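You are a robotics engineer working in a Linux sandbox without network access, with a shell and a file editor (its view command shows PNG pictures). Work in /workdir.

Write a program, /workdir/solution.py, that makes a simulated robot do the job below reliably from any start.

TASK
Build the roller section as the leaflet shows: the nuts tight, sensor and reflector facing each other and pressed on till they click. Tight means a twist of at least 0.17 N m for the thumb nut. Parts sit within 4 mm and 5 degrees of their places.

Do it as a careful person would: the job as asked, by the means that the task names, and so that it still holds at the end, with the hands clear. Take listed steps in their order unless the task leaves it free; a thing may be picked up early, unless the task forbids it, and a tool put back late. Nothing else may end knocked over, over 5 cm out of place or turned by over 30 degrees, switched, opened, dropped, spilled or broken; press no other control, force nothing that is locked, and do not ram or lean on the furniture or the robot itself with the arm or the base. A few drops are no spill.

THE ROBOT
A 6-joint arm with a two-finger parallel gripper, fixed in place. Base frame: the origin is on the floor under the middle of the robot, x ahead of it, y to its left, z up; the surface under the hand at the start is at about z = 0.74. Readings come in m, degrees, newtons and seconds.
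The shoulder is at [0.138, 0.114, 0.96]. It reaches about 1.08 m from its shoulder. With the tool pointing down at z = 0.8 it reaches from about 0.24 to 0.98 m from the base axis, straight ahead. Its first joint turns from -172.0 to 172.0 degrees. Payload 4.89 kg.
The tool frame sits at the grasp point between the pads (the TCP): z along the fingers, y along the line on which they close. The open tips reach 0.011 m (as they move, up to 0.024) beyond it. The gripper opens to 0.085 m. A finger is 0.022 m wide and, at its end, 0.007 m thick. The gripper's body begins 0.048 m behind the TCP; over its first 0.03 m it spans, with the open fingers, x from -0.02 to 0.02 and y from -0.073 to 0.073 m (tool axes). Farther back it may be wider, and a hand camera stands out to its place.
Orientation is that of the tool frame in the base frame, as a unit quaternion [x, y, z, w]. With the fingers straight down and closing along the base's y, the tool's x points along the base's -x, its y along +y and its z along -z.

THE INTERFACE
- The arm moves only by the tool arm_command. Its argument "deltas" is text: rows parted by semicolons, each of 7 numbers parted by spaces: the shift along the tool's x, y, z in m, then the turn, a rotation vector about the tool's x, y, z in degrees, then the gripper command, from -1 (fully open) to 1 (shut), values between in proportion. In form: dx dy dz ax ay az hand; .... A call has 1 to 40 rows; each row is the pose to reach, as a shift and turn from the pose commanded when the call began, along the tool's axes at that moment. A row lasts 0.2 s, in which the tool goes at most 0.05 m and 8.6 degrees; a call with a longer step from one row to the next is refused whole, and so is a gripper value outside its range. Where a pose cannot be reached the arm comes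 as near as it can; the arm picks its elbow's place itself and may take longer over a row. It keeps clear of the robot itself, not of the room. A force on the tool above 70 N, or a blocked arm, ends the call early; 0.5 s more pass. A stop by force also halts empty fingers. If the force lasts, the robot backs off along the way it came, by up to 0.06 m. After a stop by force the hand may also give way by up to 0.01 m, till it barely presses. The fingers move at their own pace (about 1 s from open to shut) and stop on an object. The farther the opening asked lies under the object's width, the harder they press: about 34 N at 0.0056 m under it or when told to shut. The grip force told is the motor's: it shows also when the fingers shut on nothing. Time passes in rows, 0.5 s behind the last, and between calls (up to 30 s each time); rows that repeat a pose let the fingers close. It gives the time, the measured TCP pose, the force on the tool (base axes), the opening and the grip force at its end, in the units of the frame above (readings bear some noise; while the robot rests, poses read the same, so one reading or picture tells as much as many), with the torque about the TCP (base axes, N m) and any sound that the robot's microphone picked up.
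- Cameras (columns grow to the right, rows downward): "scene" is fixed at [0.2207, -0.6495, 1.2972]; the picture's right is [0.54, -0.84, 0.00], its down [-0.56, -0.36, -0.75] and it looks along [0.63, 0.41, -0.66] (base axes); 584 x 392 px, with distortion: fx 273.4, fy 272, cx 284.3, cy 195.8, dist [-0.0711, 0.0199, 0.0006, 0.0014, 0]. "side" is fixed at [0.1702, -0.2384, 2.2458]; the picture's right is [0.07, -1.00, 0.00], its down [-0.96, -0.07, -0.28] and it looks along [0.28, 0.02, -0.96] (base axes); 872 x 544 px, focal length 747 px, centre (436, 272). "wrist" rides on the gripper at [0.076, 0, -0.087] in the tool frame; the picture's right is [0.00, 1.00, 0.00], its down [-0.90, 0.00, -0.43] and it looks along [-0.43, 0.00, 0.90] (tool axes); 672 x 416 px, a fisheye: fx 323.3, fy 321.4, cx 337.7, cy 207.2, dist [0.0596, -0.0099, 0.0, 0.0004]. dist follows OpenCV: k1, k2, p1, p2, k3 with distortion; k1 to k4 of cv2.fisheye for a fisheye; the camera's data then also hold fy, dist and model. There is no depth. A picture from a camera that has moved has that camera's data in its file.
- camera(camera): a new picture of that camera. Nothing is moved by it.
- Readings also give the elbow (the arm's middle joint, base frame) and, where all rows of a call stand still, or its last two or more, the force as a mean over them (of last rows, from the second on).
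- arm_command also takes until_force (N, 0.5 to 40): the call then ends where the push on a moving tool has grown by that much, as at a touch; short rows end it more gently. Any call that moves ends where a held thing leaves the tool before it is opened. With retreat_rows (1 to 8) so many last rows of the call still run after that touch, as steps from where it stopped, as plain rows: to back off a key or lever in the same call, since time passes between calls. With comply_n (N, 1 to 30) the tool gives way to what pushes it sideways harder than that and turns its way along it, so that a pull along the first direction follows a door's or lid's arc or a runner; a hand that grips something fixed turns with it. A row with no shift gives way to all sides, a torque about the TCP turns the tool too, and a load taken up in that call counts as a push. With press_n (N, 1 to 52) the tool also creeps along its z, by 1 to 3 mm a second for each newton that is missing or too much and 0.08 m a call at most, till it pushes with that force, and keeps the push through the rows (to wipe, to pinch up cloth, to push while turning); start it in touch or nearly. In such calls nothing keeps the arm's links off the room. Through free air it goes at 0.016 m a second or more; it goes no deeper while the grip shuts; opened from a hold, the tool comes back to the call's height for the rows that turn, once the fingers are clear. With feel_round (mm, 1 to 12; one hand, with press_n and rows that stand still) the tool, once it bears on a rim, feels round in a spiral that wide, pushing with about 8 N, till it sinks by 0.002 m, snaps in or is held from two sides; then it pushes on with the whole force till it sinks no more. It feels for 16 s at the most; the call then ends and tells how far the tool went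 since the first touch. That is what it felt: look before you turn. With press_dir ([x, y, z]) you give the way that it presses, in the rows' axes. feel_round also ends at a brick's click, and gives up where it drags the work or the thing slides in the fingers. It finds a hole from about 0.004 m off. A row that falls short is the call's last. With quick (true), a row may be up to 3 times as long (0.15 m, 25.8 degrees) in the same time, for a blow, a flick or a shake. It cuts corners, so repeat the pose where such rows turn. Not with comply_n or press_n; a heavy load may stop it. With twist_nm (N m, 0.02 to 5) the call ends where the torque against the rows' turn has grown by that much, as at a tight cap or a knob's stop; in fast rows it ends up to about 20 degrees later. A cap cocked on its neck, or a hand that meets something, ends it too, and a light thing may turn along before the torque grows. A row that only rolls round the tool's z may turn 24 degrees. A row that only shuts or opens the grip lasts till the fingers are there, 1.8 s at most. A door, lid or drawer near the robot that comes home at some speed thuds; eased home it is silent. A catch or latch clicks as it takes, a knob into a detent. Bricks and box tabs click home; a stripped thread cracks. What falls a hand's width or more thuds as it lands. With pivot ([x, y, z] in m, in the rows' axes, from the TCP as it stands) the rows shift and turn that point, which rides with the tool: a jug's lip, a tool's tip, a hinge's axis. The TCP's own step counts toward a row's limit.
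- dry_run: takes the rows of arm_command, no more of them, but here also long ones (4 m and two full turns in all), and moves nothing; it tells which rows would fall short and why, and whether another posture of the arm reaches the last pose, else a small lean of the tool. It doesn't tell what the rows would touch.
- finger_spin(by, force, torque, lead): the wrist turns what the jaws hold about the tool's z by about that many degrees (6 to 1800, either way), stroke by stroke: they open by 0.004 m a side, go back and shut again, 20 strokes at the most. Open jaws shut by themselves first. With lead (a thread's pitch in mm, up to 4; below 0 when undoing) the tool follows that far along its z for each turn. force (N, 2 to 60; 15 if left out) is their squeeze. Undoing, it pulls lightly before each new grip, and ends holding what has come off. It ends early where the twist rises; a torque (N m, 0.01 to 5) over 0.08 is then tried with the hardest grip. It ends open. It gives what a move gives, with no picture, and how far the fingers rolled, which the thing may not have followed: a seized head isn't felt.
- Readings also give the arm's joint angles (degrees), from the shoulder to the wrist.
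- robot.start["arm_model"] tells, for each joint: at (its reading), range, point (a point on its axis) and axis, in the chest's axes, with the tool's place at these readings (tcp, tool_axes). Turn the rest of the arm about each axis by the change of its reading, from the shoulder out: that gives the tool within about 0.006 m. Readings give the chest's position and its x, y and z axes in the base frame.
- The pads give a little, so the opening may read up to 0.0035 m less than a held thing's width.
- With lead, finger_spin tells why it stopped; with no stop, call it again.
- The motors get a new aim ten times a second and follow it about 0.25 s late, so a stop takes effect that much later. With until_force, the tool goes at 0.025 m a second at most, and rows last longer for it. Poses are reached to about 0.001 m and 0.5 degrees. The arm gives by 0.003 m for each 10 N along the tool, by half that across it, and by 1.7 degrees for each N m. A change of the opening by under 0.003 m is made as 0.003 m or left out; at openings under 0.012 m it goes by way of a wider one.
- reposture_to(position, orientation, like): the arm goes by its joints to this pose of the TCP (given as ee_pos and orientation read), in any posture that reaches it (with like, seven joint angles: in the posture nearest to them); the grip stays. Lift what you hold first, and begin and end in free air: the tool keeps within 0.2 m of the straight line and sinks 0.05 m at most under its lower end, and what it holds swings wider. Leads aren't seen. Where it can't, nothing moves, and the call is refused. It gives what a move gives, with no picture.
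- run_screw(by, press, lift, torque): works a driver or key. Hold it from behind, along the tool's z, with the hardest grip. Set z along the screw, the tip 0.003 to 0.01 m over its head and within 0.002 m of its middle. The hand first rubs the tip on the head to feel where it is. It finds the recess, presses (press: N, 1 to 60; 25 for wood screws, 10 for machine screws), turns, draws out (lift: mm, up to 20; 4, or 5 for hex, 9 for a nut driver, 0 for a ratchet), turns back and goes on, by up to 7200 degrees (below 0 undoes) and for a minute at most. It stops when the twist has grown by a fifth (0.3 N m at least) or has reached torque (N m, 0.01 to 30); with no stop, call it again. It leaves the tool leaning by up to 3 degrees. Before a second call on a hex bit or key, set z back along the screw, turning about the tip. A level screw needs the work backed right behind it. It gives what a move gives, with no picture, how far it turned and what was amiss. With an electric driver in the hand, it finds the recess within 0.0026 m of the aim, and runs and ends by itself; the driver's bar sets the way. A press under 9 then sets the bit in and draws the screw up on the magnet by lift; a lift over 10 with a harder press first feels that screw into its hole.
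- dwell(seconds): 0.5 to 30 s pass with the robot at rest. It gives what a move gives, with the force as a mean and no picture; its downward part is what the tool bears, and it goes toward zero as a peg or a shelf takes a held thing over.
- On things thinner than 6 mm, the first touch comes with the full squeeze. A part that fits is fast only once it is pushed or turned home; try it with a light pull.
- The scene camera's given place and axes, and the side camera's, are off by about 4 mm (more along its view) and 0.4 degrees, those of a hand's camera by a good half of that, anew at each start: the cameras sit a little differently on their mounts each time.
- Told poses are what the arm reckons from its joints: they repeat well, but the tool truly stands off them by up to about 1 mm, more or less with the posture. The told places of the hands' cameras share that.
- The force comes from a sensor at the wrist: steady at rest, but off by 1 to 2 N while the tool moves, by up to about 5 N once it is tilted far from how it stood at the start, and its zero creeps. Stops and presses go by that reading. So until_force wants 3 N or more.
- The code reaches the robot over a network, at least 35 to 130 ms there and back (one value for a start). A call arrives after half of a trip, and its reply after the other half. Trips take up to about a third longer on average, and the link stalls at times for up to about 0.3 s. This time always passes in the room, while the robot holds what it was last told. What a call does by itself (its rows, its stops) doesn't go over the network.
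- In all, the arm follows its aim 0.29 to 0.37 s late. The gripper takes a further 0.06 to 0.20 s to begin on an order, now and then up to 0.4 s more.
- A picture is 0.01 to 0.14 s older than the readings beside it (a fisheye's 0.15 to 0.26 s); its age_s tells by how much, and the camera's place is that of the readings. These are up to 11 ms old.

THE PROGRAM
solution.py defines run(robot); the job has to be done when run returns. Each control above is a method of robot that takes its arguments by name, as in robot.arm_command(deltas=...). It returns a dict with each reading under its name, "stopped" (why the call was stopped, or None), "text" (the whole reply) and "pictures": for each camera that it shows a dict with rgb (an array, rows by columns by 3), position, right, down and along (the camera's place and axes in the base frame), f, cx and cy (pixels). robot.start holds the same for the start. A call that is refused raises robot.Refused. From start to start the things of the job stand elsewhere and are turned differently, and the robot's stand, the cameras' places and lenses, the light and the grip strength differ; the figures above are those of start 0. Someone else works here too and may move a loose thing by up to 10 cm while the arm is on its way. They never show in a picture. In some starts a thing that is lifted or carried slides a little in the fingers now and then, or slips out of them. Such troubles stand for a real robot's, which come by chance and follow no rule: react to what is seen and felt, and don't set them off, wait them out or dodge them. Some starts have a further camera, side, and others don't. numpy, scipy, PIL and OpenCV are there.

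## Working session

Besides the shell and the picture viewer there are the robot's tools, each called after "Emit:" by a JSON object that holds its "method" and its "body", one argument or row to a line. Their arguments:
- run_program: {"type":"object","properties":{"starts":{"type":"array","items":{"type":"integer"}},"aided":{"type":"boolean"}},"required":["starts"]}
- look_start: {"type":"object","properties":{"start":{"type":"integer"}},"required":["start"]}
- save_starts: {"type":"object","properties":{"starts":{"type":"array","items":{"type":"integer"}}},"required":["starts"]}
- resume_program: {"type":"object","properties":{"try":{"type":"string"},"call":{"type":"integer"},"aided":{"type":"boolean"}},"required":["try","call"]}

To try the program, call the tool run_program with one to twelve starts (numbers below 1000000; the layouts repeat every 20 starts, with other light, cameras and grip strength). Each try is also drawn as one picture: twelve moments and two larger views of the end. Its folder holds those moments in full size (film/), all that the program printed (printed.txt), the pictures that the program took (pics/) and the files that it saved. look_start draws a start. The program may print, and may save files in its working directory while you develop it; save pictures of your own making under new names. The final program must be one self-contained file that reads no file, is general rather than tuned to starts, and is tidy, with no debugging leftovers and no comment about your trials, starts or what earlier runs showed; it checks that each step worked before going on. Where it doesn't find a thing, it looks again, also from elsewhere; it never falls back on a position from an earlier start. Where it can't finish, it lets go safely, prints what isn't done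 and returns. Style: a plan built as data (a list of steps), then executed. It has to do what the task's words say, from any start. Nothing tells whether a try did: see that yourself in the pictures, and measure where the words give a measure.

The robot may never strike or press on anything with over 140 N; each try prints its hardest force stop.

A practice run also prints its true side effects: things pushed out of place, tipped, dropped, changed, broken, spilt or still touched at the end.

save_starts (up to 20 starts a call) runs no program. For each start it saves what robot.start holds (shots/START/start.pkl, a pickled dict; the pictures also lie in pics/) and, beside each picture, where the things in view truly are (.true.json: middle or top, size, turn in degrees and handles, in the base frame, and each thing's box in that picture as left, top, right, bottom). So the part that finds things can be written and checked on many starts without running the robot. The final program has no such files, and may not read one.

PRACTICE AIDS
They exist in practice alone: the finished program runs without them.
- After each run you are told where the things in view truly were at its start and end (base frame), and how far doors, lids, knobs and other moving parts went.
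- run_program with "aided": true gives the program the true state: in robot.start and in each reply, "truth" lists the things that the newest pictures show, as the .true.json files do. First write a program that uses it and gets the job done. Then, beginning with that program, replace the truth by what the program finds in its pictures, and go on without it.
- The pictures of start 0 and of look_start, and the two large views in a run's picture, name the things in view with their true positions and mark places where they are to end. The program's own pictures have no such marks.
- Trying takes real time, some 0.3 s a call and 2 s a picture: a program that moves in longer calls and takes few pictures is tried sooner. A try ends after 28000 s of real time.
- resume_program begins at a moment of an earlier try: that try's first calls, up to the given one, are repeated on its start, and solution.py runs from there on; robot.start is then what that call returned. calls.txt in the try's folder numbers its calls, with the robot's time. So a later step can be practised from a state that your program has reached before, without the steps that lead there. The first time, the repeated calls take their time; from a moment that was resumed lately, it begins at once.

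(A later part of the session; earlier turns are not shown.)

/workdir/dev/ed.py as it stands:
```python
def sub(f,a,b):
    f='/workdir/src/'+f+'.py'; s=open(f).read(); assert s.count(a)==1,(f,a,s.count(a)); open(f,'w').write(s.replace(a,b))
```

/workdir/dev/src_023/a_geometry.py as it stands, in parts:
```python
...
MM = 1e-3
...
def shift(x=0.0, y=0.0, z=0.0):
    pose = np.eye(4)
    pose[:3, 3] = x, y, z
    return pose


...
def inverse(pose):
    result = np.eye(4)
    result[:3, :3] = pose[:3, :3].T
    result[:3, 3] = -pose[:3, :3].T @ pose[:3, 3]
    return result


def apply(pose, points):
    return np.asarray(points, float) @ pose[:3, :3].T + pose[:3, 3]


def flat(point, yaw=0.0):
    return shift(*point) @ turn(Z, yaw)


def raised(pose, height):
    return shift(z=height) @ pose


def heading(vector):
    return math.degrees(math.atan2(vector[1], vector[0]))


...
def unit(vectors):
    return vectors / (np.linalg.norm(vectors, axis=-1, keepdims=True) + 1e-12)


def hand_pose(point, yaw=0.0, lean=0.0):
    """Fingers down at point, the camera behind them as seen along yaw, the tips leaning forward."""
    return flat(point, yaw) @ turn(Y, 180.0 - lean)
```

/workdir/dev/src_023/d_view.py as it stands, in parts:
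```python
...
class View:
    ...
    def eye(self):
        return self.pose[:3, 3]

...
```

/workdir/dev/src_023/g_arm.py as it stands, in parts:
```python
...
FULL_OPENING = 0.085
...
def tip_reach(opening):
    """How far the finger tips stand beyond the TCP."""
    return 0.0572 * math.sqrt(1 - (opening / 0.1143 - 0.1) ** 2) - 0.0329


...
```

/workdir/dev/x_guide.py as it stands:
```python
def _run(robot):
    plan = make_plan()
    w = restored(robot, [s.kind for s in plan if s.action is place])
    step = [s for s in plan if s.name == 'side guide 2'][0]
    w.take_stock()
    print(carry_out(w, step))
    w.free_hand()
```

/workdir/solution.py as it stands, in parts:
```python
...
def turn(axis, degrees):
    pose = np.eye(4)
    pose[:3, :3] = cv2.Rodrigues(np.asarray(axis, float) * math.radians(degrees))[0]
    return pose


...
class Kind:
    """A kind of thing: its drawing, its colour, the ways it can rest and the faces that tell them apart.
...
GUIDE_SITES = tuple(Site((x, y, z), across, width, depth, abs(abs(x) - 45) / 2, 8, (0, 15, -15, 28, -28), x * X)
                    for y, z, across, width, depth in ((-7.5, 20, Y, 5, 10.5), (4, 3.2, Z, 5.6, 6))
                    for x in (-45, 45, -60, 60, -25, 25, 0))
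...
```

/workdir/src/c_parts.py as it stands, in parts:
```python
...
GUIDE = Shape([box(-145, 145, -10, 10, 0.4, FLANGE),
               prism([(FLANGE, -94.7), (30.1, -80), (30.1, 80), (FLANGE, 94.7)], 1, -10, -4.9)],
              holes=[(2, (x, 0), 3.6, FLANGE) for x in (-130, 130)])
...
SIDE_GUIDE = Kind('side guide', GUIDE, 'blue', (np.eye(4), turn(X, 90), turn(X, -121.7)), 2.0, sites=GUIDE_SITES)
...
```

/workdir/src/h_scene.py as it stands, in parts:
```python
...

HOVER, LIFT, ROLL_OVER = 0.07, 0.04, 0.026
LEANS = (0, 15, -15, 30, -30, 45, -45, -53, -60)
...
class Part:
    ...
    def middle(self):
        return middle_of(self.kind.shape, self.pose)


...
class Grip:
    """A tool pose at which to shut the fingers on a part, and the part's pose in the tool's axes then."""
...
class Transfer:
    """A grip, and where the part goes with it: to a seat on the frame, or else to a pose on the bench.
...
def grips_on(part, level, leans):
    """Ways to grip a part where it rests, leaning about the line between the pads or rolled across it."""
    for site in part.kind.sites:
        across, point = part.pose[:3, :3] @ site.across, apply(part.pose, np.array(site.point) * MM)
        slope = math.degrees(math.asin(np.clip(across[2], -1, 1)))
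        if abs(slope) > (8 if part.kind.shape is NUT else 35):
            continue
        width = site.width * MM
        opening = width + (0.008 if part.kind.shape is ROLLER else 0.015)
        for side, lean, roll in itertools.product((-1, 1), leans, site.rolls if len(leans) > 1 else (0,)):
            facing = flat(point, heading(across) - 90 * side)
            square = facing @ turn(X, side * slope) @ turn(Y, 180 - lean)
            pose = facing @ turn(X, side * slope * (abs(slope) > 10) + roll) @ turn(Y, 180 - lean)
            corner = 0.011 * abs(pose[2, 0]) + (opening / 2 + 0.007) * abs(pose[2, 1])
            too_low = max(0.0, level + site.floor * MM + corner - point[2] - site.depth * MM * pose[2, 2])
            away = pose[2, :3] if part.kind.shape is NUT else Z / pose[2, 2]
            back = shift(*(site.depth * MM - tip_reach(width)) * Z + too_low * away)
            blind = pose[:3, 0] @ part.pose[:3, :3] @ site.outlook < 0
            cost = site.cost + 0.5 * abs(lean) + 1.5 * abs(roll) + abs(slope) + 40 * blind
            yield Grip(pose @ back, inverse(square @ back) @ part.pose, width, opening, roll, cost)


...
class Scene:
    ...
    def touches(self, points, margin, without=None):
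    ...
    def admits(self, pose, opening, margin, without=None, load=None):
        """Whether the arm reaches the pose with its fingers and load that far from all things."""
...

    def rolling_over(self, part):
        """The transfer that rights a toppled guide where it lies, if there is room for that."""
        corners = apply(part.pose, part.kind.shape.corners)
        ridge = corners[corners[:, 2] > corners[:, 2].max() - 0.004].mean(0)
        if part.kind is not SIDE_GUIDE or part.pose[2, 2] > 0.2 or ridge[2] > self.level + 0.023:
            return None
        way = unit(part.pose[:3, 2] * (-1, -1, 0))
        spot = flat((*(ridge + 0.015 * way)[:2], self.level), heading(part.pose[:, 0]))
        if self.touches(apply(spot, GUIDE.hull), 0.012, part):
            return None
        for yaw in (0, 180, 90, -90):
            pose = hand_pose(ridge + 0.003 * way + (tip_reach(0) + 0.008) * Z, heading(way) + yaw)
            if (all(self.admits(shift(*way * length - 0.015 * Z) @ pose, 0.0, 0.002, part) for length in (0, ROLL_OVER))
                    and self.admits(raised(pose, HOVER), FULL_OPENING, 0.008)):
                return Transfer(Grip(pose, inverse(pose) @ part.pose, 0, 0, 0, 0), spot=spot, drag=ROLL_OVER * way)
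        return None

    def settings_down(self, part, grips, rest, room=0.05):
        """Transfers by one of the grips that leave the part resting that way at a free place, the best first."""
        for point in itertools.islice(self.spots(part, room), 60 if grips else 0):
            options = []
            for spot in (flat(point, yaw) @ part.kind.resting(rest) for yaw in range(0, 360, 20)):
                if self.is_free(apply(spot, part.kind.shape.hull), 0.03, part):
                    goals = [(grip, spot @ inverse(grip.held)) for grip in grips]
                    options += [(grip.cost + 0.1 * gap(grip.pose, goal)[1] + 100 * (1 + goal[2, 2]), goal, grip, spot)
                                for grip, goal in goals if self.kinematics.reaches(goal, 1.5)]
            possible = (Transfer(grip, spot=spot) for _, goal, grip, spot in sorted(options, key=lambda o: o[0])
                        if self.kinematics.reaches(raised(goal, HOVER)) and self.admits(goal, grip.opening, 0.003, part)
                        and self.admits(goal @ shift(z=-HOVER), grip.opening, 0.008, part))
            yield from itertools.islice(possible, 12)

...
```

```bash
cd /workdir/dev; cat > /tmp/e.py <<'EOF'
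from ed import sub
s=open('/workdir/src/h_scene.py').read()
a=s.index("    def rolling_over"); b=s.index("    def settings_down")
s=s[:a]+'''    def rolling_over(self, part):
        """The transfer that rights a toppled guide where it lies, if there is room for that.

        The finger tips take the ridge near their rear edge, so that the wall can rise behind them.
        """
        if part.kind is not SIDE_GUIDE or part.pose[2, 2] > 0.2:
            return None
        way = unit(part.pose[:3, 2] * (-1, -1, 0))
        ridge = max(apply(part.pose, GUIDE.corners * (0, 1, 1)), key=lambda corner: corner @ (Z - 0.2 * way))
        spot = flat((*(ridge + 0.018 * way)[:2], self.level), heading(part.pose[:, 0]))
        if ridge[2] > self.level + 0.023 or self.touches(apply(spot, GUIDE.hull), 0.005, part):
            return None
        for yaw in (0, 180):
            pose = hand_pose(ridge + 0.008 * way + (tip_reach(0) + 0.008) * Z, heading(way) + yaw)
            if (all(self.admits(shift(*way * length - 0.02 * Z) @ pose, 0.0, 0.002, part) for length in (0, ROLL_OVER))
                    and self.admits(raised(pose, HOVER), FULL_OPENING, 0.008)):
                return Transfer(Grip(pose, inverse(pose) @ part.pose, 0, 0, 0, 0), spot=spot, drag=ROLL_OVER * way)
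        return None

'''+s[b:]
open('/workdir/src/h_scene.py','w').write(s)
sub('h_scene','0.07, 0.04, 0.026','0.07, 0.04, 0.029')
sub('h_scene','''            away = pose[2, :3] if''','''            if too_low > (max(site.depth, 0) + 4) * MM:
                continue
            away = pose[2, :3] if''')
EOF
PYTHONPATH=. python3 /tmp/e.py
cd ..; grep -n "^35[0-9] " runs/031_start50/trace.txt | cut -c1-150; head -3 runs/031_start50/calls.txt; wc -l runs/031_start50/calls.txt; grep -n " 9[23][0-9]\.. s" runs/031_start50/calls.txt
```

```text
61:350    >  {'quick': True} t 901.5 [0.7003, -0.315, 0.7904] F (-0.6 0.8 -0.8) T (-0.14 -0.1 0.02) o 0 ()
62:358 sightings side guide (([0.7004 -0.2831 0.7434] -0.5 1 0.7 0.7) ([0.7006 -0.2903 0.7544] 1 0.87 0.31 0.2))
63:358 TOPPLED
64:358 STEP side guide 2
1 1.0 s arm_command
2 5.8 s arm_command
3 5.9 s camera
557 runs/031_start50/calls.txt
357:357 922.3 s arm_command
358:358 922.4 s camera
359:359 932.6 s arm_command
360:360 932.8 s camera
361:361 936.7 s arm_command
```

```bash
cd /workdir; dev/mkres 031_start50 358 dev/x_guide.py
```

```text
(no output)
```

Emit:
{"method": "resume_program", "body": {
  "try": "031_start50",
  "call": 358
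}}

```text
start 50: the program ran to its end; ended at 1097 s after 64 calls; force stops 0; side effects: none; picture: runs/032_start50/film.png
truly, at the start (base frame, m): roller frame middle [0.652, -0.065, 0.77], turned -92.0 degrees; steel roller middle [0.68, 0.364, 0.764], turned -90.0 degrees; steel roller middle [0.68, 0.214, 0.764], turned -90.0 degrees; steel roller middle [0.68, 0.166, 0.764], turned -90.0 degrees; brake roller middle [0.68, 0.314, 0.764], turned -90.0 degrees; steel roller middle [0.68, 0.264, 0.764], turned -90.0 degrees; side guide middle [0.677, -0.255, 0.755], turned -4.0 degrees; side guide middle [0.714, -0.308, 0.755], turned 2.0 degrees; thumb nut middle [0.938, -0.373, 0.748], turned 38.0 degrees; thumb nut middle [0.79, -0.57, 0.748], turned 161.0 degrees; thumb nut middle [0.644, -0.393, 0.748], turned 88.0 degrees; thumb nut middle [0.585, -0.591, 0.748], turned -60.0 degrees; beam sensor middle [0.659, -0.484, 0.754], turned -70.0 degrees; reflector middle [0.545, -0.467, 0.751], turned -20.0 degrees
truly, at the end (base frame, m): roller frame middle [0.652, -0.065, 0.77], turned -92.0 degrees; steel roller middle [0.649, -0.165, 0.779], turned -92.0 degrees; steel roller middle [0.654, -0.015, 0.779], turned -92.0 degrees; steel roller middle [0.656, 0.035, 0.779], turned -92.0 degrees; brake roller middle [0.651, -0.115, 0.779], turned -92.0 degrees; steel roller middle [0.653, -0.065, 0.779], turned -92.0 degrees; side guide middle [0.746, -0.069, 0.802], turned -92.0 degrees; side guide middle [0.559, -0.062, 0.802], turned 88.0 degrees; thumb nut middle [0.938, -0.373, 0.748], turned 38.0 degrees; thumb nut middle [0.79, -0.57, 0.748], turned 161.0 degrees; thumb nut middle [0.644, -0.395, 0.748], turned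 87.0 degrees; thumb nut middle [0.585, -0.591, 0.748], turned -60.0 degrees; beam sensor middle [0.659, -0.484, 0.754], turned -70.0 degrees; reflector middle [0.545, -0.467, 0.751], turned -20.0 degrees; leaflet middle [0.972, 0.059, 0.873], turned -71.0 degrees
True
```

```bash
cd /workdir; cut -c1-200 runs/032_start50/trace.txt | sed -n 4,16p; cat > dev/x_guide3.py <<'EOF'
_ro = Scene.rolling_over
def _ro2(self, part):
    return None if np.linalg.norm(part.middle[:2] - (0.706, -0.359)) < 0.06 else _ro(self, part)
Scene.rolling_over = _ro2
EOF
dev/mkres 023_start50 196 dev/x_guide.py dev/x_guide3.py
```

```text
382 sightings side guide (([0.7004 -0.2832 0.7438] -0.5 1 0.74 0.67) ([0.7028 -0.2905 0.7543] 1 0.83 0.25 0.12))
382 STEP side guide 2
384 judged side guide [-0.0403 -0.1664 0.0563] 0.999 0.804 0.666
386    >  {'until_force': 5} t 1025.7 [0.7005, -0.2985, 0.7927] F (-0.5 1 -0.1) T (-0.18 -0.08 0.01) o 0 ()
387    >  {'until_force': 4} t 1027.9 [0.7008, -0.2983, 0.7837] F (0.3 0.4 0.2) T (-0.12 0 0.02) o 0 (stopped in row 7 (touch))
387 ridge [0.44 0.42 -8.47]
388    >  {'press_n': 5} t 1034.4 [0.7011, -0.3274, 0.7692] F (0 1.2 0.7) T (-0.21 -0.02 0.03) o 0 ()
388 dragged [0.74 -28.68 -22.97]
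392 judged side guide [-0.32 2.48 0] 0.734 0.264 0.249
392 found [-0.35 8.27 -0.34] [-0 0.0003 1] 0.998 0.731
394 judged side guide [-0.0915 0.0106 0.1142] 0.998 0.856 0.764
394 grip side guide 0.0045 0 0.005 [0.745 -0.3077 0.7735]
398    >  {'until_force': 8} t 1057.4 [0.7446, -0.3075, 0.7734] F (-0.7 1.5 0.1) T (-0.24 -0.11 0.02) o 0.0201 ()
```

Emit:
{"method": "resume_program", "body": {
  "try": "023_start50",
  "call": 196
}}

```text
start 50: the program ran to its end; ended at 667 s after 70 calls; force stops 0; side effects: none; picture: runs/033_start50/film.png
truly, at the start (base frame, m): roller frame middle [0.652, -0.065, 0.77], turned -92.0 degrees; steel roller middle [0.68, 0.364, 0.764], turned -90.0 degrees; steel roller middle [0.68, 0.214, 0.764], turned -90.0 degrees; steel roller middle [0.68, 0.166, 0.764], turned -90.0 degrees; brake roller middle [0.68, 0.314, 0.764], turned -90.0 degrees; steel roller middle [0.68, 0.264, 0.764], turned -90.0 degrees; side guide middle [0.677, -0.255, 0.755], turned -4.0 degrees; side guide middle [0.714, -0.308, 0.755], turned 2.0 degrees; thumb nut middle [0.938, -0.373, 0.748], turned 38.0 degrees; thumb nut middle [0.79, -0.57, 0.748], turned 161.0 degrees; thumb nut middle [0.644, -0.393, 0.748], turned 88.0 degrees; thumb nut middle [0.585, -0.591, 0.748], turned -60.0 degrees; beam sensor middle [0.659, -0.484, 0.754], turned -70.0 degrees; reflector middle [0.545, -0.467, 0.751], turned -20.0 degrees
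truly, at the end (base frame, m): roller frame middle [0.652, -0.065, 0.77], turned -92.0 degrees; steel roller middle [0.649, -0.165, 0.779], turned -92.0 degrees; steel roller middle [0.654, -0.015, 0.779], turned -92.0 degrees; steel roller middle [0.656, 0.035, 0.779], turned -92.0 degrees; brake roller middle [0.651, -0.115, 0.779], turned -92.0 degrees; steel roller middle [0.653, -0.065, 0.779], turned -92.0 degrees; side guide middle [0.746, -0.069, 0.802], turned -92.0 degrees; side guide middle [0.56, -0.061, 0.802], turned 88.0 degrees; thumb nut middle [0.938, -0.373, 0.748], turned 38.0 degrees; thumb nut middle [0.79, -0.57, 0.748], turned 161.0 degrees; thumb nut middle [0.644, -0.395, 0.748], turned 87.0 degrees; thumb nut middle [0.585, -0.591, 0.748], turned -60.0 degrees; beam sensor middle [0.659, -0.484, 0.754], turned -70.0 degrees; reflector middle [0.545, -0.467, 0.751], turned -20.0 degrees; leaflet middle [0.972, 0.059, 0.873], turned -71.0 degrees
True
```

```bash
cd /workdir; cut -c1-200 runs/033_start50/trace.txt | sed -n 4,40p; cat dev/drop2.py
```

```text
220 sightings side guide (([0.7064 -0.3583 0.7504] 0 1 0.65 0.64) ([0.6923 -0.3606 0.7529] 0.2 0.85 0.49 0.2))
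220 STEP side guide 2
222 judged side guide [0.0215 -0.0104 0.0256] 0.994 0.702 0.66
222 grip side guide 0.00302 0 0.0056 [0.6606 -0.3502 0.7727]
227    >  {'until_force': 8} t 573.3 [0.6605, -0.3503, 0.7718] F (0.4 1.7 0.4) T (-0.26 0.04 0.02) o 0.0208 ()
228 between side guide [0.2565 -0.0946 0.0743] 0.00312 0.996 0.582 0.581
229 shut 0.0059
230    >  {'until_force': 9} t 577.9 [0.6602, -0.3499, 0.8124] F (0 1.2 0) T (-0.19 0 -0.01) o 0.0059 ()
232 held side guide [-0.29 0.36 -0.24 0.05 2.58 -1.05] 0.633 0.464 [-0.29 0.36 -0.24 0.05 2.58 -1.05] 0.633 0.464 
234    >  {'until_force': 4} t 586.9 [0.6498, -0.2754, 0.7722] F (0.6 2.1 1.1) T (-0.3 0.2 0) o 0.0059 (stopped in row 18 (touch))
234 put down [0.1291 0.4113 0.2136]
238 judged side guide [-0.5168 0.2297 0.0451] 0.999 0.633 0.587
240    >  {'until_force': 5} t 603.9 [0.6942, -0.2697, 0.7921] F (-0.4 0.9 0.2) T (-0.14 -0.08 0.02) o 0 ()
241    >  {'until_force': 4} t 605.9 [0.6943, -0.2699, 0.7834] F (0 0.7 0.7) T (-0.1 -0.01 0.01) o 0 (stopped in row 7 (touch))
241 ridge [-0.24 0.12 -8.66]
242    >  {'press_n': 5} t 612.5 [0.6954, -0.2414, 0.7695] F (0.5 -0.3 3.7) T (-0.24 0.11 -0.01) o 0 ()
242 dragged [0.86 28.62 -22.56]
247 judged side guide [0.3902 -0.8779 0.0329] 0.73 0.269 0.26
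247 found [0.38 4.76 -0.25] [-0.0001 0.0002 1] 0.998 0.778
249 judged side guide [-0.0491 0.2114 0.1024] 0.998 0.837 0.789
249 grip side guide 0.00927 0 0.005 [0.7403 -0.263 0.7736]
252    >  {'until_force': 8} t 640.7 [0.7407, -0.2631, 0.7735] F (-0.2 1.2 0.5) T (-0.21 -0.05 0.03) o 0.0205 ()
253 between side guide [0.2639 -0.3706 0.061] 0.126 0.994 0.839 0.8
254 shut 0.0047
255    >  {'until_force': 9} t 645.3 [0.7408, -0.2626, 0.8133] F (-0.1 1.5 -1.9) T (-0.22 -0.05 0.01) o 0.0047 ()
257 held side guide [-0.98 0.81 -0.18 2.15 0.57 -2.27] 0.713 0.656 [-0.98 0.81 -0.18 2.15 0.57 -2.27] 0.713 0.656 
257 frame [0.2604 -0.0569 0.2134 -0.083 -0.4406 -0.9308] 0.696 0.689
259    >  {'until_force': 5} t 656.0 [0.5685, -0.0153, 0.8203] F (0.4 1.1 1.2) T (-0.32 0.06 -0.02) o 0.0047 (stopped in row 12 (touch))
259 touch side guide [0.5533 0.3905 -0.6877]
262 frame [-0.35 0.2 0.04 0.36 -0.45 2.19] 0.634 0.629
262 seated side guide [0.18 -0.36 0.14 7.61 -5.33 -2.08] 0.967 0.633 0.513
def tighten(worker, step):
    pass
RETRIES = 4
_travel = Worker.travel
_D = {'todo': None}
def _drop_travel(self, goal):
    if _D['todo'] is None:
        rng = _D['rng'] = np.random.default_rng(int(abs(self.scene.kinematics.base[:2]).sum() * 1e6) + SEED)
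        _D['todo'] = {'brake roller': [0] if rng.random() < .4 else [], 'steel roller': sorted(rng.choice(5, 2, replace=False)), 'side guide': [int(rng.integers(2))], 'thumb nut': sorted(rng.choice(5, 2, replace=False)), 'sensor': [int(rng.integers(2))], 'reflector': [int(rng.integers(2))]}
        _D['n'] = dict.fromkeys(_D['todo'], 0); _D['last'] = None
    if self.part and self.grip is not _D['last']:
        _D['last'] = self.grip; name = self.part.kind.name; k = _D['n'][name]; _D['n'][name] += 1
        if k in _D['todo'][name]:
            wp = self.scene.low_route(self.arm.pose, goal, self.arm.opening, apply(self.held, self.part.kind.shape.hull))
            poses = self.arm.path(wp, step=0.025, swing=5.0); n = min(len(poses), int(_D['rng'].integers(1, 8)))
            poses = poses[:n + 2]; o = self.arm.pose
            g = 1 - 2 * (self.arm.opening + 0.012) / FULL_OPENING
            rows = '; '.join(' '.join('%.5f' % v for v in (*s[:3], *np.degrees(s[3:]), 1 if i < n - 1 else g)) for i, s in enumerate(untwist(inverse(o) @ p) for p in poses))
            self.arm.holding = 0.0
            try: self.arm.take(self.robot.arm_command(deltas=rows))
            except Setback: pass
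            self.arm.set_opening(0)
            trace('DROPPED', name, self.arm.pose[:3, 3], self.arm.opening)
            raise Setback('DROPPED ' + name)
    _travel(self, goal)
Worker.travel = _drop_travel
_carry = carry_out
def carry_out(worker, step):
    if not _carry(worker, step): print('GAVE UP', step.name); worker.free_hand()
    return True
SEED = 2

_plan = make_plan
def run(robot):
    robot = Logged(robot)
    try:
        plan = _plan()
        worker = Worker(robot, [step.kind for step in plan if step.action is place])
        persist(worker, 'survey', worker.survey)
        _D['rng'] = np.random.default_rng(int(abs(worker.scene.kinematics.base[:2]).sum() * 1e6) + 5)
        _D['todo'] = TODO; _D['n'] = dict.fromkeys(TODO, 0); _D['last'] = None
        for step in plan:
            if step.action is place and step.kind.name in TODO:
                if step.kind is THUMB_NUT: _D['n'][step.kind.name] = 0
                carry_out(worker, step)
    finally:
        robot.save()
TODO = {'thumb nut': [0]}
```

```bash
cd /workdir/dev; cat > /tmp/e.py <<'EOF'
from ed import sub
sub('h_scene','ridge + 0.018 * way','ridge + 0.013 * way')
sub('h_scene','self.touches(apply(spot, GUIDE.hull), 0.005, part)','self.touches(apply(spot, GUIDE.hull), 0.008, part)')
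sub('h_scene','''"""The next move on a part's way: to its seat, else upright onto the bench, to a handier rest or aside."""''','''"""The next move on a part's way: to its seat, else into an upright or handier rest on the bench, or aside."""''')
sub('j_job','except (Setback, worker.robot.Refused) as setback:','except (Setback, ValueError, worker.robot.Refused) as setback:')
sub('c_parts',"""SIDE_GUIDE = Kind('side guide', GUIDE, 'blue', (np.eye(4), turn(X, 90), turn(X, -121.7)), 2.0, sites=GUIDE_SITES)""","""SIDE_GUIDE = Kind('side guide', GUIDE, 'blue', (np.eye(4), turn(X, 90), turn(X, -121.7)), 2.0, sites=GUIDE_SITES)""")
EOF
PYTHONPATH=. python3 /tmp/e.py
cat > mkfinal <<'EOF'
#!/bin/bash
cd /workdir; cat src/*.py | grep -v '# dev$' > solution.py; python3 -m py_compile solution.py
awk 'length > 120 {print "LONG", FNR}' solution.py
grep -nE 'trace|sketch|keep_state|true_held|truth|open\(|pickle|# dev' solution.py
python3 - <<'PY'
import ast,re,collections
s=open('solution.py').read(); t=ast.parse(s)
words=collections.Counter(re.findall(r'\w+',s))
names=set()
for n in ast.walk(t):
    if isinstance(n,(ast.FunctionDef,ast.ClassDef)): names.add(n.name)
    elif isinstance(n,ast.Name) and isinstance(n.ctx,ast.Store): names.add(n.id)
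    elif isinstance(n,ast.Attribute) and isinstance(n.ctx,ast.Store): names.add(n.attr)
    elif isinstance(n,ast.alias): names.add(n.asname or n.name)
print('used once:',[n for n in names if words[n]<2])
for f in ast.walk(t):
    if isinstance(f,ast.FunctionDef):
        st={n.id for n in ast.walk(f) if isinstance(n,ast.Name) and isinstance(n.ctx,ast.Store)}|{a.arg for a in f.args.args}
        ld={n.id for n in ast.walk(f) if isinstance(n,ast.Name) and isinstance(n.ctx,ast.Load)}
        if st-ld-{'_','self'}: print('unused in',f.name,st-ld-{'_','self'})
print(len(s.splitlines()),'lines')
PY
EOF
chmod +x mkfinal; ./mkfinal; cat ../src/d_view.py
```

```text
used once: ['CAMERA_TILT', 'run']
unused in rests {'arm', 'part'}
unused in catches {'height'}
unused in clicks {'height', 'part'}
1722 lines


# ---------------------------------------------------------------- pictures

# The left finger's outline in the wrist picture (columns from the middle, rows) by the opening.
FINGER_OPENINGS = (0.0, 0.040, 0.085)
FINGER_OUTLINES = np.array([
    [(0, 236), (0, 280), (0, 345), (0, 420), (258, 420), (100, 307), (42, 303), (35, 252), (18, 236)],
    [(48, 239), (46, 278), (63, 345), (60, 420), (279, 420), (166, 307), (106, 300), (94, 260), (68, 239)],
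    [(110, 254), (103, 290), (128, 355), (96, 420), (303, 420), (246, 326), (172, 316), (158, 283), (131, 254)]])


class View:
    """A wrist picture with the place it was taken from."""

    def __init__(self, picture, opening, mount, bench_colour=None):
        self.rgb = np.ascontiguousarray(picture['rgb'])
        self.told = shift(*picture['position'])
        axes = np.array([picture['right'], picture['down'], picture['along']]).T
        self.told[:3, :3] = Rotation.from_matrix(axes).as_matrix()
        self.pose = self.told @ mount
        self.focal = np.array([picture['f'], picture['fy']])
        self.centre = np.array([picture['cx'], picture['cy']])
        self.lens = np.array(picture['dist'], float)
        self.soft = np.sqrt(cv2.GaussianBlur(self.rgb.astype(np.float32), (0, 0), 0.7) + 6.0)
        self.clear = self._clear_of_hand(opening)
        logs = np.log(cv2.GaussianBlur(self.rgb.astype(np.float32), (0, 0), 1.0) + 8)
        tones = np.dstack([logs[..., 0] - logs[..., 1], logs[..., 2] - logs[..., 1], logs.mean(2)])
        warmth = tones[..., 0] - tones[..., 1]
        bench = tones[self.clear & (tones[..., 0] > 0.05) & (warmth > 0.25) & (warmth < 1.1)]
        self.bench_colour = np.median(bench, axis=0) if bench_colour is None else bench_colour
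        self.colours = self._colours(*np.moveaxis(tones - self.bench_colour, 2, 0))

    @staticmethod
    def _colours(red, blue, light):
        """Masks by colour, from the tones against those of the bench, which shadows leave alone."""
        grey = (blue - red > 0.24) & (red > -0.5) & (red < 0.0) & (blue > 0.07) & (blue < 0.55)
        return dict(solid=np.hypot(red, blue) > 0.16, grey=grey, steel=grey & (light > -0.4),
                    dark=grey & (light < -0.2), black=light < -1.0,
                    blue=(red < -0.3) & (blue > 0.47), green=(red < -0.5) & (blue < 0.15),
                    yellow=(blue < -0.3) & (abs(red) < 0.4), red=(red > 0.28) & (blue > -0.05))

    def _clear_of_hand(self, opening):
        rows, columns = self.rgb.shape[:2]
        outline = np.apply_along_axis(lambda v: np.interp(opening, FINGER_OPENINGS, v), 0, FINGER_OUTLINES)
        hand = np.zeros((rows, columns), np.uint8)
        for side in (-1, 1):
            cv2.fillPoly(hand, [np.int32(outline * (side, 1) + (self.centre[0], 0))], 1)
        hand[394:, 200:-200] = 1
        hand = cv2.dilate(hand, cv2.getStructuringElement(cv2.MORPH_ELLIPSE, (19, 19)))
        v, u = np.mgrid[:rows, :columns]
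        clear = (hand == 0) & (np.hypot(u - self.centre[0], v - self.centre[1]) < 368)
        clear[:3] = clear[-3:] = clear[:, :3] = clear[:, -3:] = False
        return clear

    @property
    def eye(self):
        return self.pose[:3, 3]

    def _bend(self, angle):
        return angle * (1 + np.polyval(np.r_[self.lens[::-1], 0], angle * angle))

    def pixels(self, local):
        """Where points given in the camera's own axes show."""
        radius = np.hypot(local[..., 0], local[..., 1]) + 1e-12
        scale = self._bend(np.minimum(np.arctan2(radius, local[..., 2]), 1.6)) / radius
        return self.centre + self.focal * local[..., :2] * scale[..., None]

    def project(self, points):
        return self.pixels(apply(inverse(self.pose), points))

    def on_level(self, pixels, level):
        """The points at that height which the pixels show."""
        offset = (np.asarray(pixels, float) - self.centre) / self.focal
        radius = np.linalg.norm(offset, axis=-1, keepdims=True) + 1e-12
        angles = np.linspace(0, 1.6, 400)
        angle = np.interp(radius, self._bend(angles), angles)
        rays = np.concatenate([offset / radius * np.sin(angle), np.cos(angle)], -1) @ self.pose[:3, :3].T
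        return self.eye + rays * (level - self.eye[2]) / np.minimum(rays[..., 2:], -1e-3)

    def shows(self, pixels, colour=None):
        mask = self.clear & self.colours[colour] if colour else self.clear
        return sample(mask.view(np.uint8), pixels, cv2.INTER_NEAREST) > 0

    def grain(self, point):
        """How much of a thing at that point one pixel covers."""
        return np.linalg.norm(point - self.eye) / self.focal[0]


def sample(image, pixels, mode=cv2.INTER_LINEAR):
    """The image's values at an array of pixel positions; zero outside the picture."""
    listed = np.float32(pixels).reshape(-1, 2)
    grid = np.zeros((len(listed) // 1024 + 1, 1024, 2), np.float32)
    grid.reshape(-1, 2)[:len(listed)] = listed
    values = cv2.remap(image, grid, None, mode).reshape(-1, *image.shape[2:])
    return values[:len(listed)].reshape(*pixels.shape[:-1], *image.shape[2:])


@dataclass
class Matches:
    """Points of a drawing, each with the edge found in a picture along its normal."""
    points: np.ndarray
    normals: np.ndarray
    targets: np.ndarray
    weights: np.ndarray

    def errors(self, view, seen_from):
        """Pixel errors if the part has the pose seen_from in the camera's axes."""
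        return (view.pixels(apply(seen_from, self.points)) * self.normals).sum(1) - self.targets


def covers(shape, pose, view, points, margin=0.0):
    """Which of the points the thing hides from the camera."""
    local = inverse(pose)
    return shape.depths(apply(local, points), apply(local, view.eye), margin) < 1


def without(view, things):
    """The view with what it shows of those things left out."""
    rows, columns = view.clear.shape
    pixels = np.dstack(np.meshgrid(np.arange(0.5, columns, 2), np.arange(0.5, rows, 2)))
    shown = np.zeros(pixels.shape[:2], np.uint8)
    for shape, pose in things:
        ends = view.on_level(pixels, apply(pose, shape.corners)[:, 2].min())
        shown |= covers(shape, pose, view, ends.reshape(-1, 3), 2 * MM).reshape(shown.shape)
    rest = copy.copy(view)
    rest.clear = view.clear & (cv2.resize(shown, (columns, rows)) == 0)
    return rest


def visible_edges(view, shape, pose, hidden_by):
    """Points on the thing's visible edges, with their pixels and the edges' directions there."""
    points, tangents = shape.edges(apply(inverse(pose), view.eye))
    seen = view.shows(view.project(apply(pose, points)))
    for other, place in hidden_by:
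        seen[seen] = ~covers(other, place, view, apply(pose, points[seen]), 0.7 * MM)
    pixels = view.project(apply(pose, points))
    along = view.project(apply(pose, points + tangents * 0.2 * MM)) - pixels
    seen &= np.linalg.norm(along, axis=1) > 0.03
    return points[seen], pixels[seen], unit(along[seen])


def match_outline(view, shape, pose, reach, hidden_by=()):
    """For each point of the outline, the nearest place across it where the bare bench begins."""
    points, pixels, along = visible_edges(view, shape, pose, hidden_by)
    normals = along[:, ::-1] * (1, -1)
    level = apply(pose, shape.corners)[:, 2].min() - 0.01
    ahead, behind = (covers(shape, pose, view, view.on_level(pixels + k * normals, level)) for k in (2, -2))
    normals[ahead] *= -1
    steps = np.arange(-reach, reach + 1)
    lines = pixels[:, None] + steps[:, None] * normals[:, None]
    solid = view.shows(lines, 'solid')
    merit = (solid[:, :-1] & ~solid[:, 1:] & view.shows(lines[:, 1:])) / (1 + abs(steps[:-1]))
    weights = 1.0 * ((ahead != behind) & merit.any(1))
    return Matches(points, normals, (pixels * normals).sum(1) + steps[merit.argmax(1)], weights)


def match_edges(view, shape, pose, reach, hidden_by=(), floor=0.12):
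    """For each visible edge point, the clearest edge within reach pixels across it."""
    points, pixels, along = visible_edges(view, shape, pose, hidden_by)
    normals = along[:, ::-1] * (1, -1)
    steps = np.arange(-reach - 1.5, reach + 1.6, 0.5)
    lines = pixels[:, None] + steps[:, None] * normals[:, None]
    profile = sum(sample(view.soft, lines + k * along[:, None], cv2.INTER_CUBIC) for k in (-1.2, 0, 1.2)) / 3
    slope = np.sqrt(((profile[:, 2:] - profile[:, :-2]) ** 2).mean(2)) * view.shows(lines[:, 1:-1])
    before, at, after, steps = slope[:, :-2], slope[:, 1:-1], slope[:, 2:], steps[2:-2]
    peaks = (at >= before) & (at > after) & (np.minimum(before, after) > 0) & (at > floor)
    merit = peaks * np.sqrt(at) * np.exp(-0.5 * (steps / (0.6 * reach)) ** 2)
    best = np.arange(len(points)), merit.argmax(1)
    before, at, after = before[best], at[best], after[best]
    offset = steps[best[1]] + 0.25 * (after - before) / np.maximum(2 * at - before - after, 1e-6)
    weights = peaks[best] * np.minimum(at / (5 * floor), 1.0)
    return Matches(points, normals, (pixels * normals).sum(1) + offset * peaks[best], weights)


def solve(errors, start, weights, spread, scale, rounds=4):
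    """Robust least squares; spread tells how far each unknown is expected to be from zero."""
    values = np.array(start, float)
    prior = np.diag(1 / np.square(spread))
    for _ in range(rounds):
        error = errors(values)
        slopes = np.array([errors(values + step) - error for step in np.eye(len(values)) * 1e-6]) / 1e-6
        weighted = slopes * weights / (1 + (error / scale) ** 2) ** 2
        values -= np.linalg.solve(weighted @ slopes.T + prior, weighted @ error + prior @ values)
    return values
```

```bash
cd /workdir/dev; export OMP_NUM_THREADS=1; timeout 550 python3 t_plan.py 2>&1 | grep -c FAIL; timeout 20 python3 -c "print('ok')"
```

```text
0
ok
```

```bash
cd /workdir; sed -i '/^CAMERA_TILT/d' src/g_arm.py; dev/mkfinal; cp solution.py dev/final_a.py; cd dev; export OMP_NUM_THREADS=1; timeout 500 python3 t_plan.py 2>&1 | awk '{n++; if (/FAIL|NOROUTE|Error/) print} END {print n, "lines"}' | cut -c1-300
```

```text
used once: ['run']
unused in rests {'arm', 'part'}
unused in catches {'height'}
unused in clicks {'height', 'part'}
1721 lines
20 lines
```

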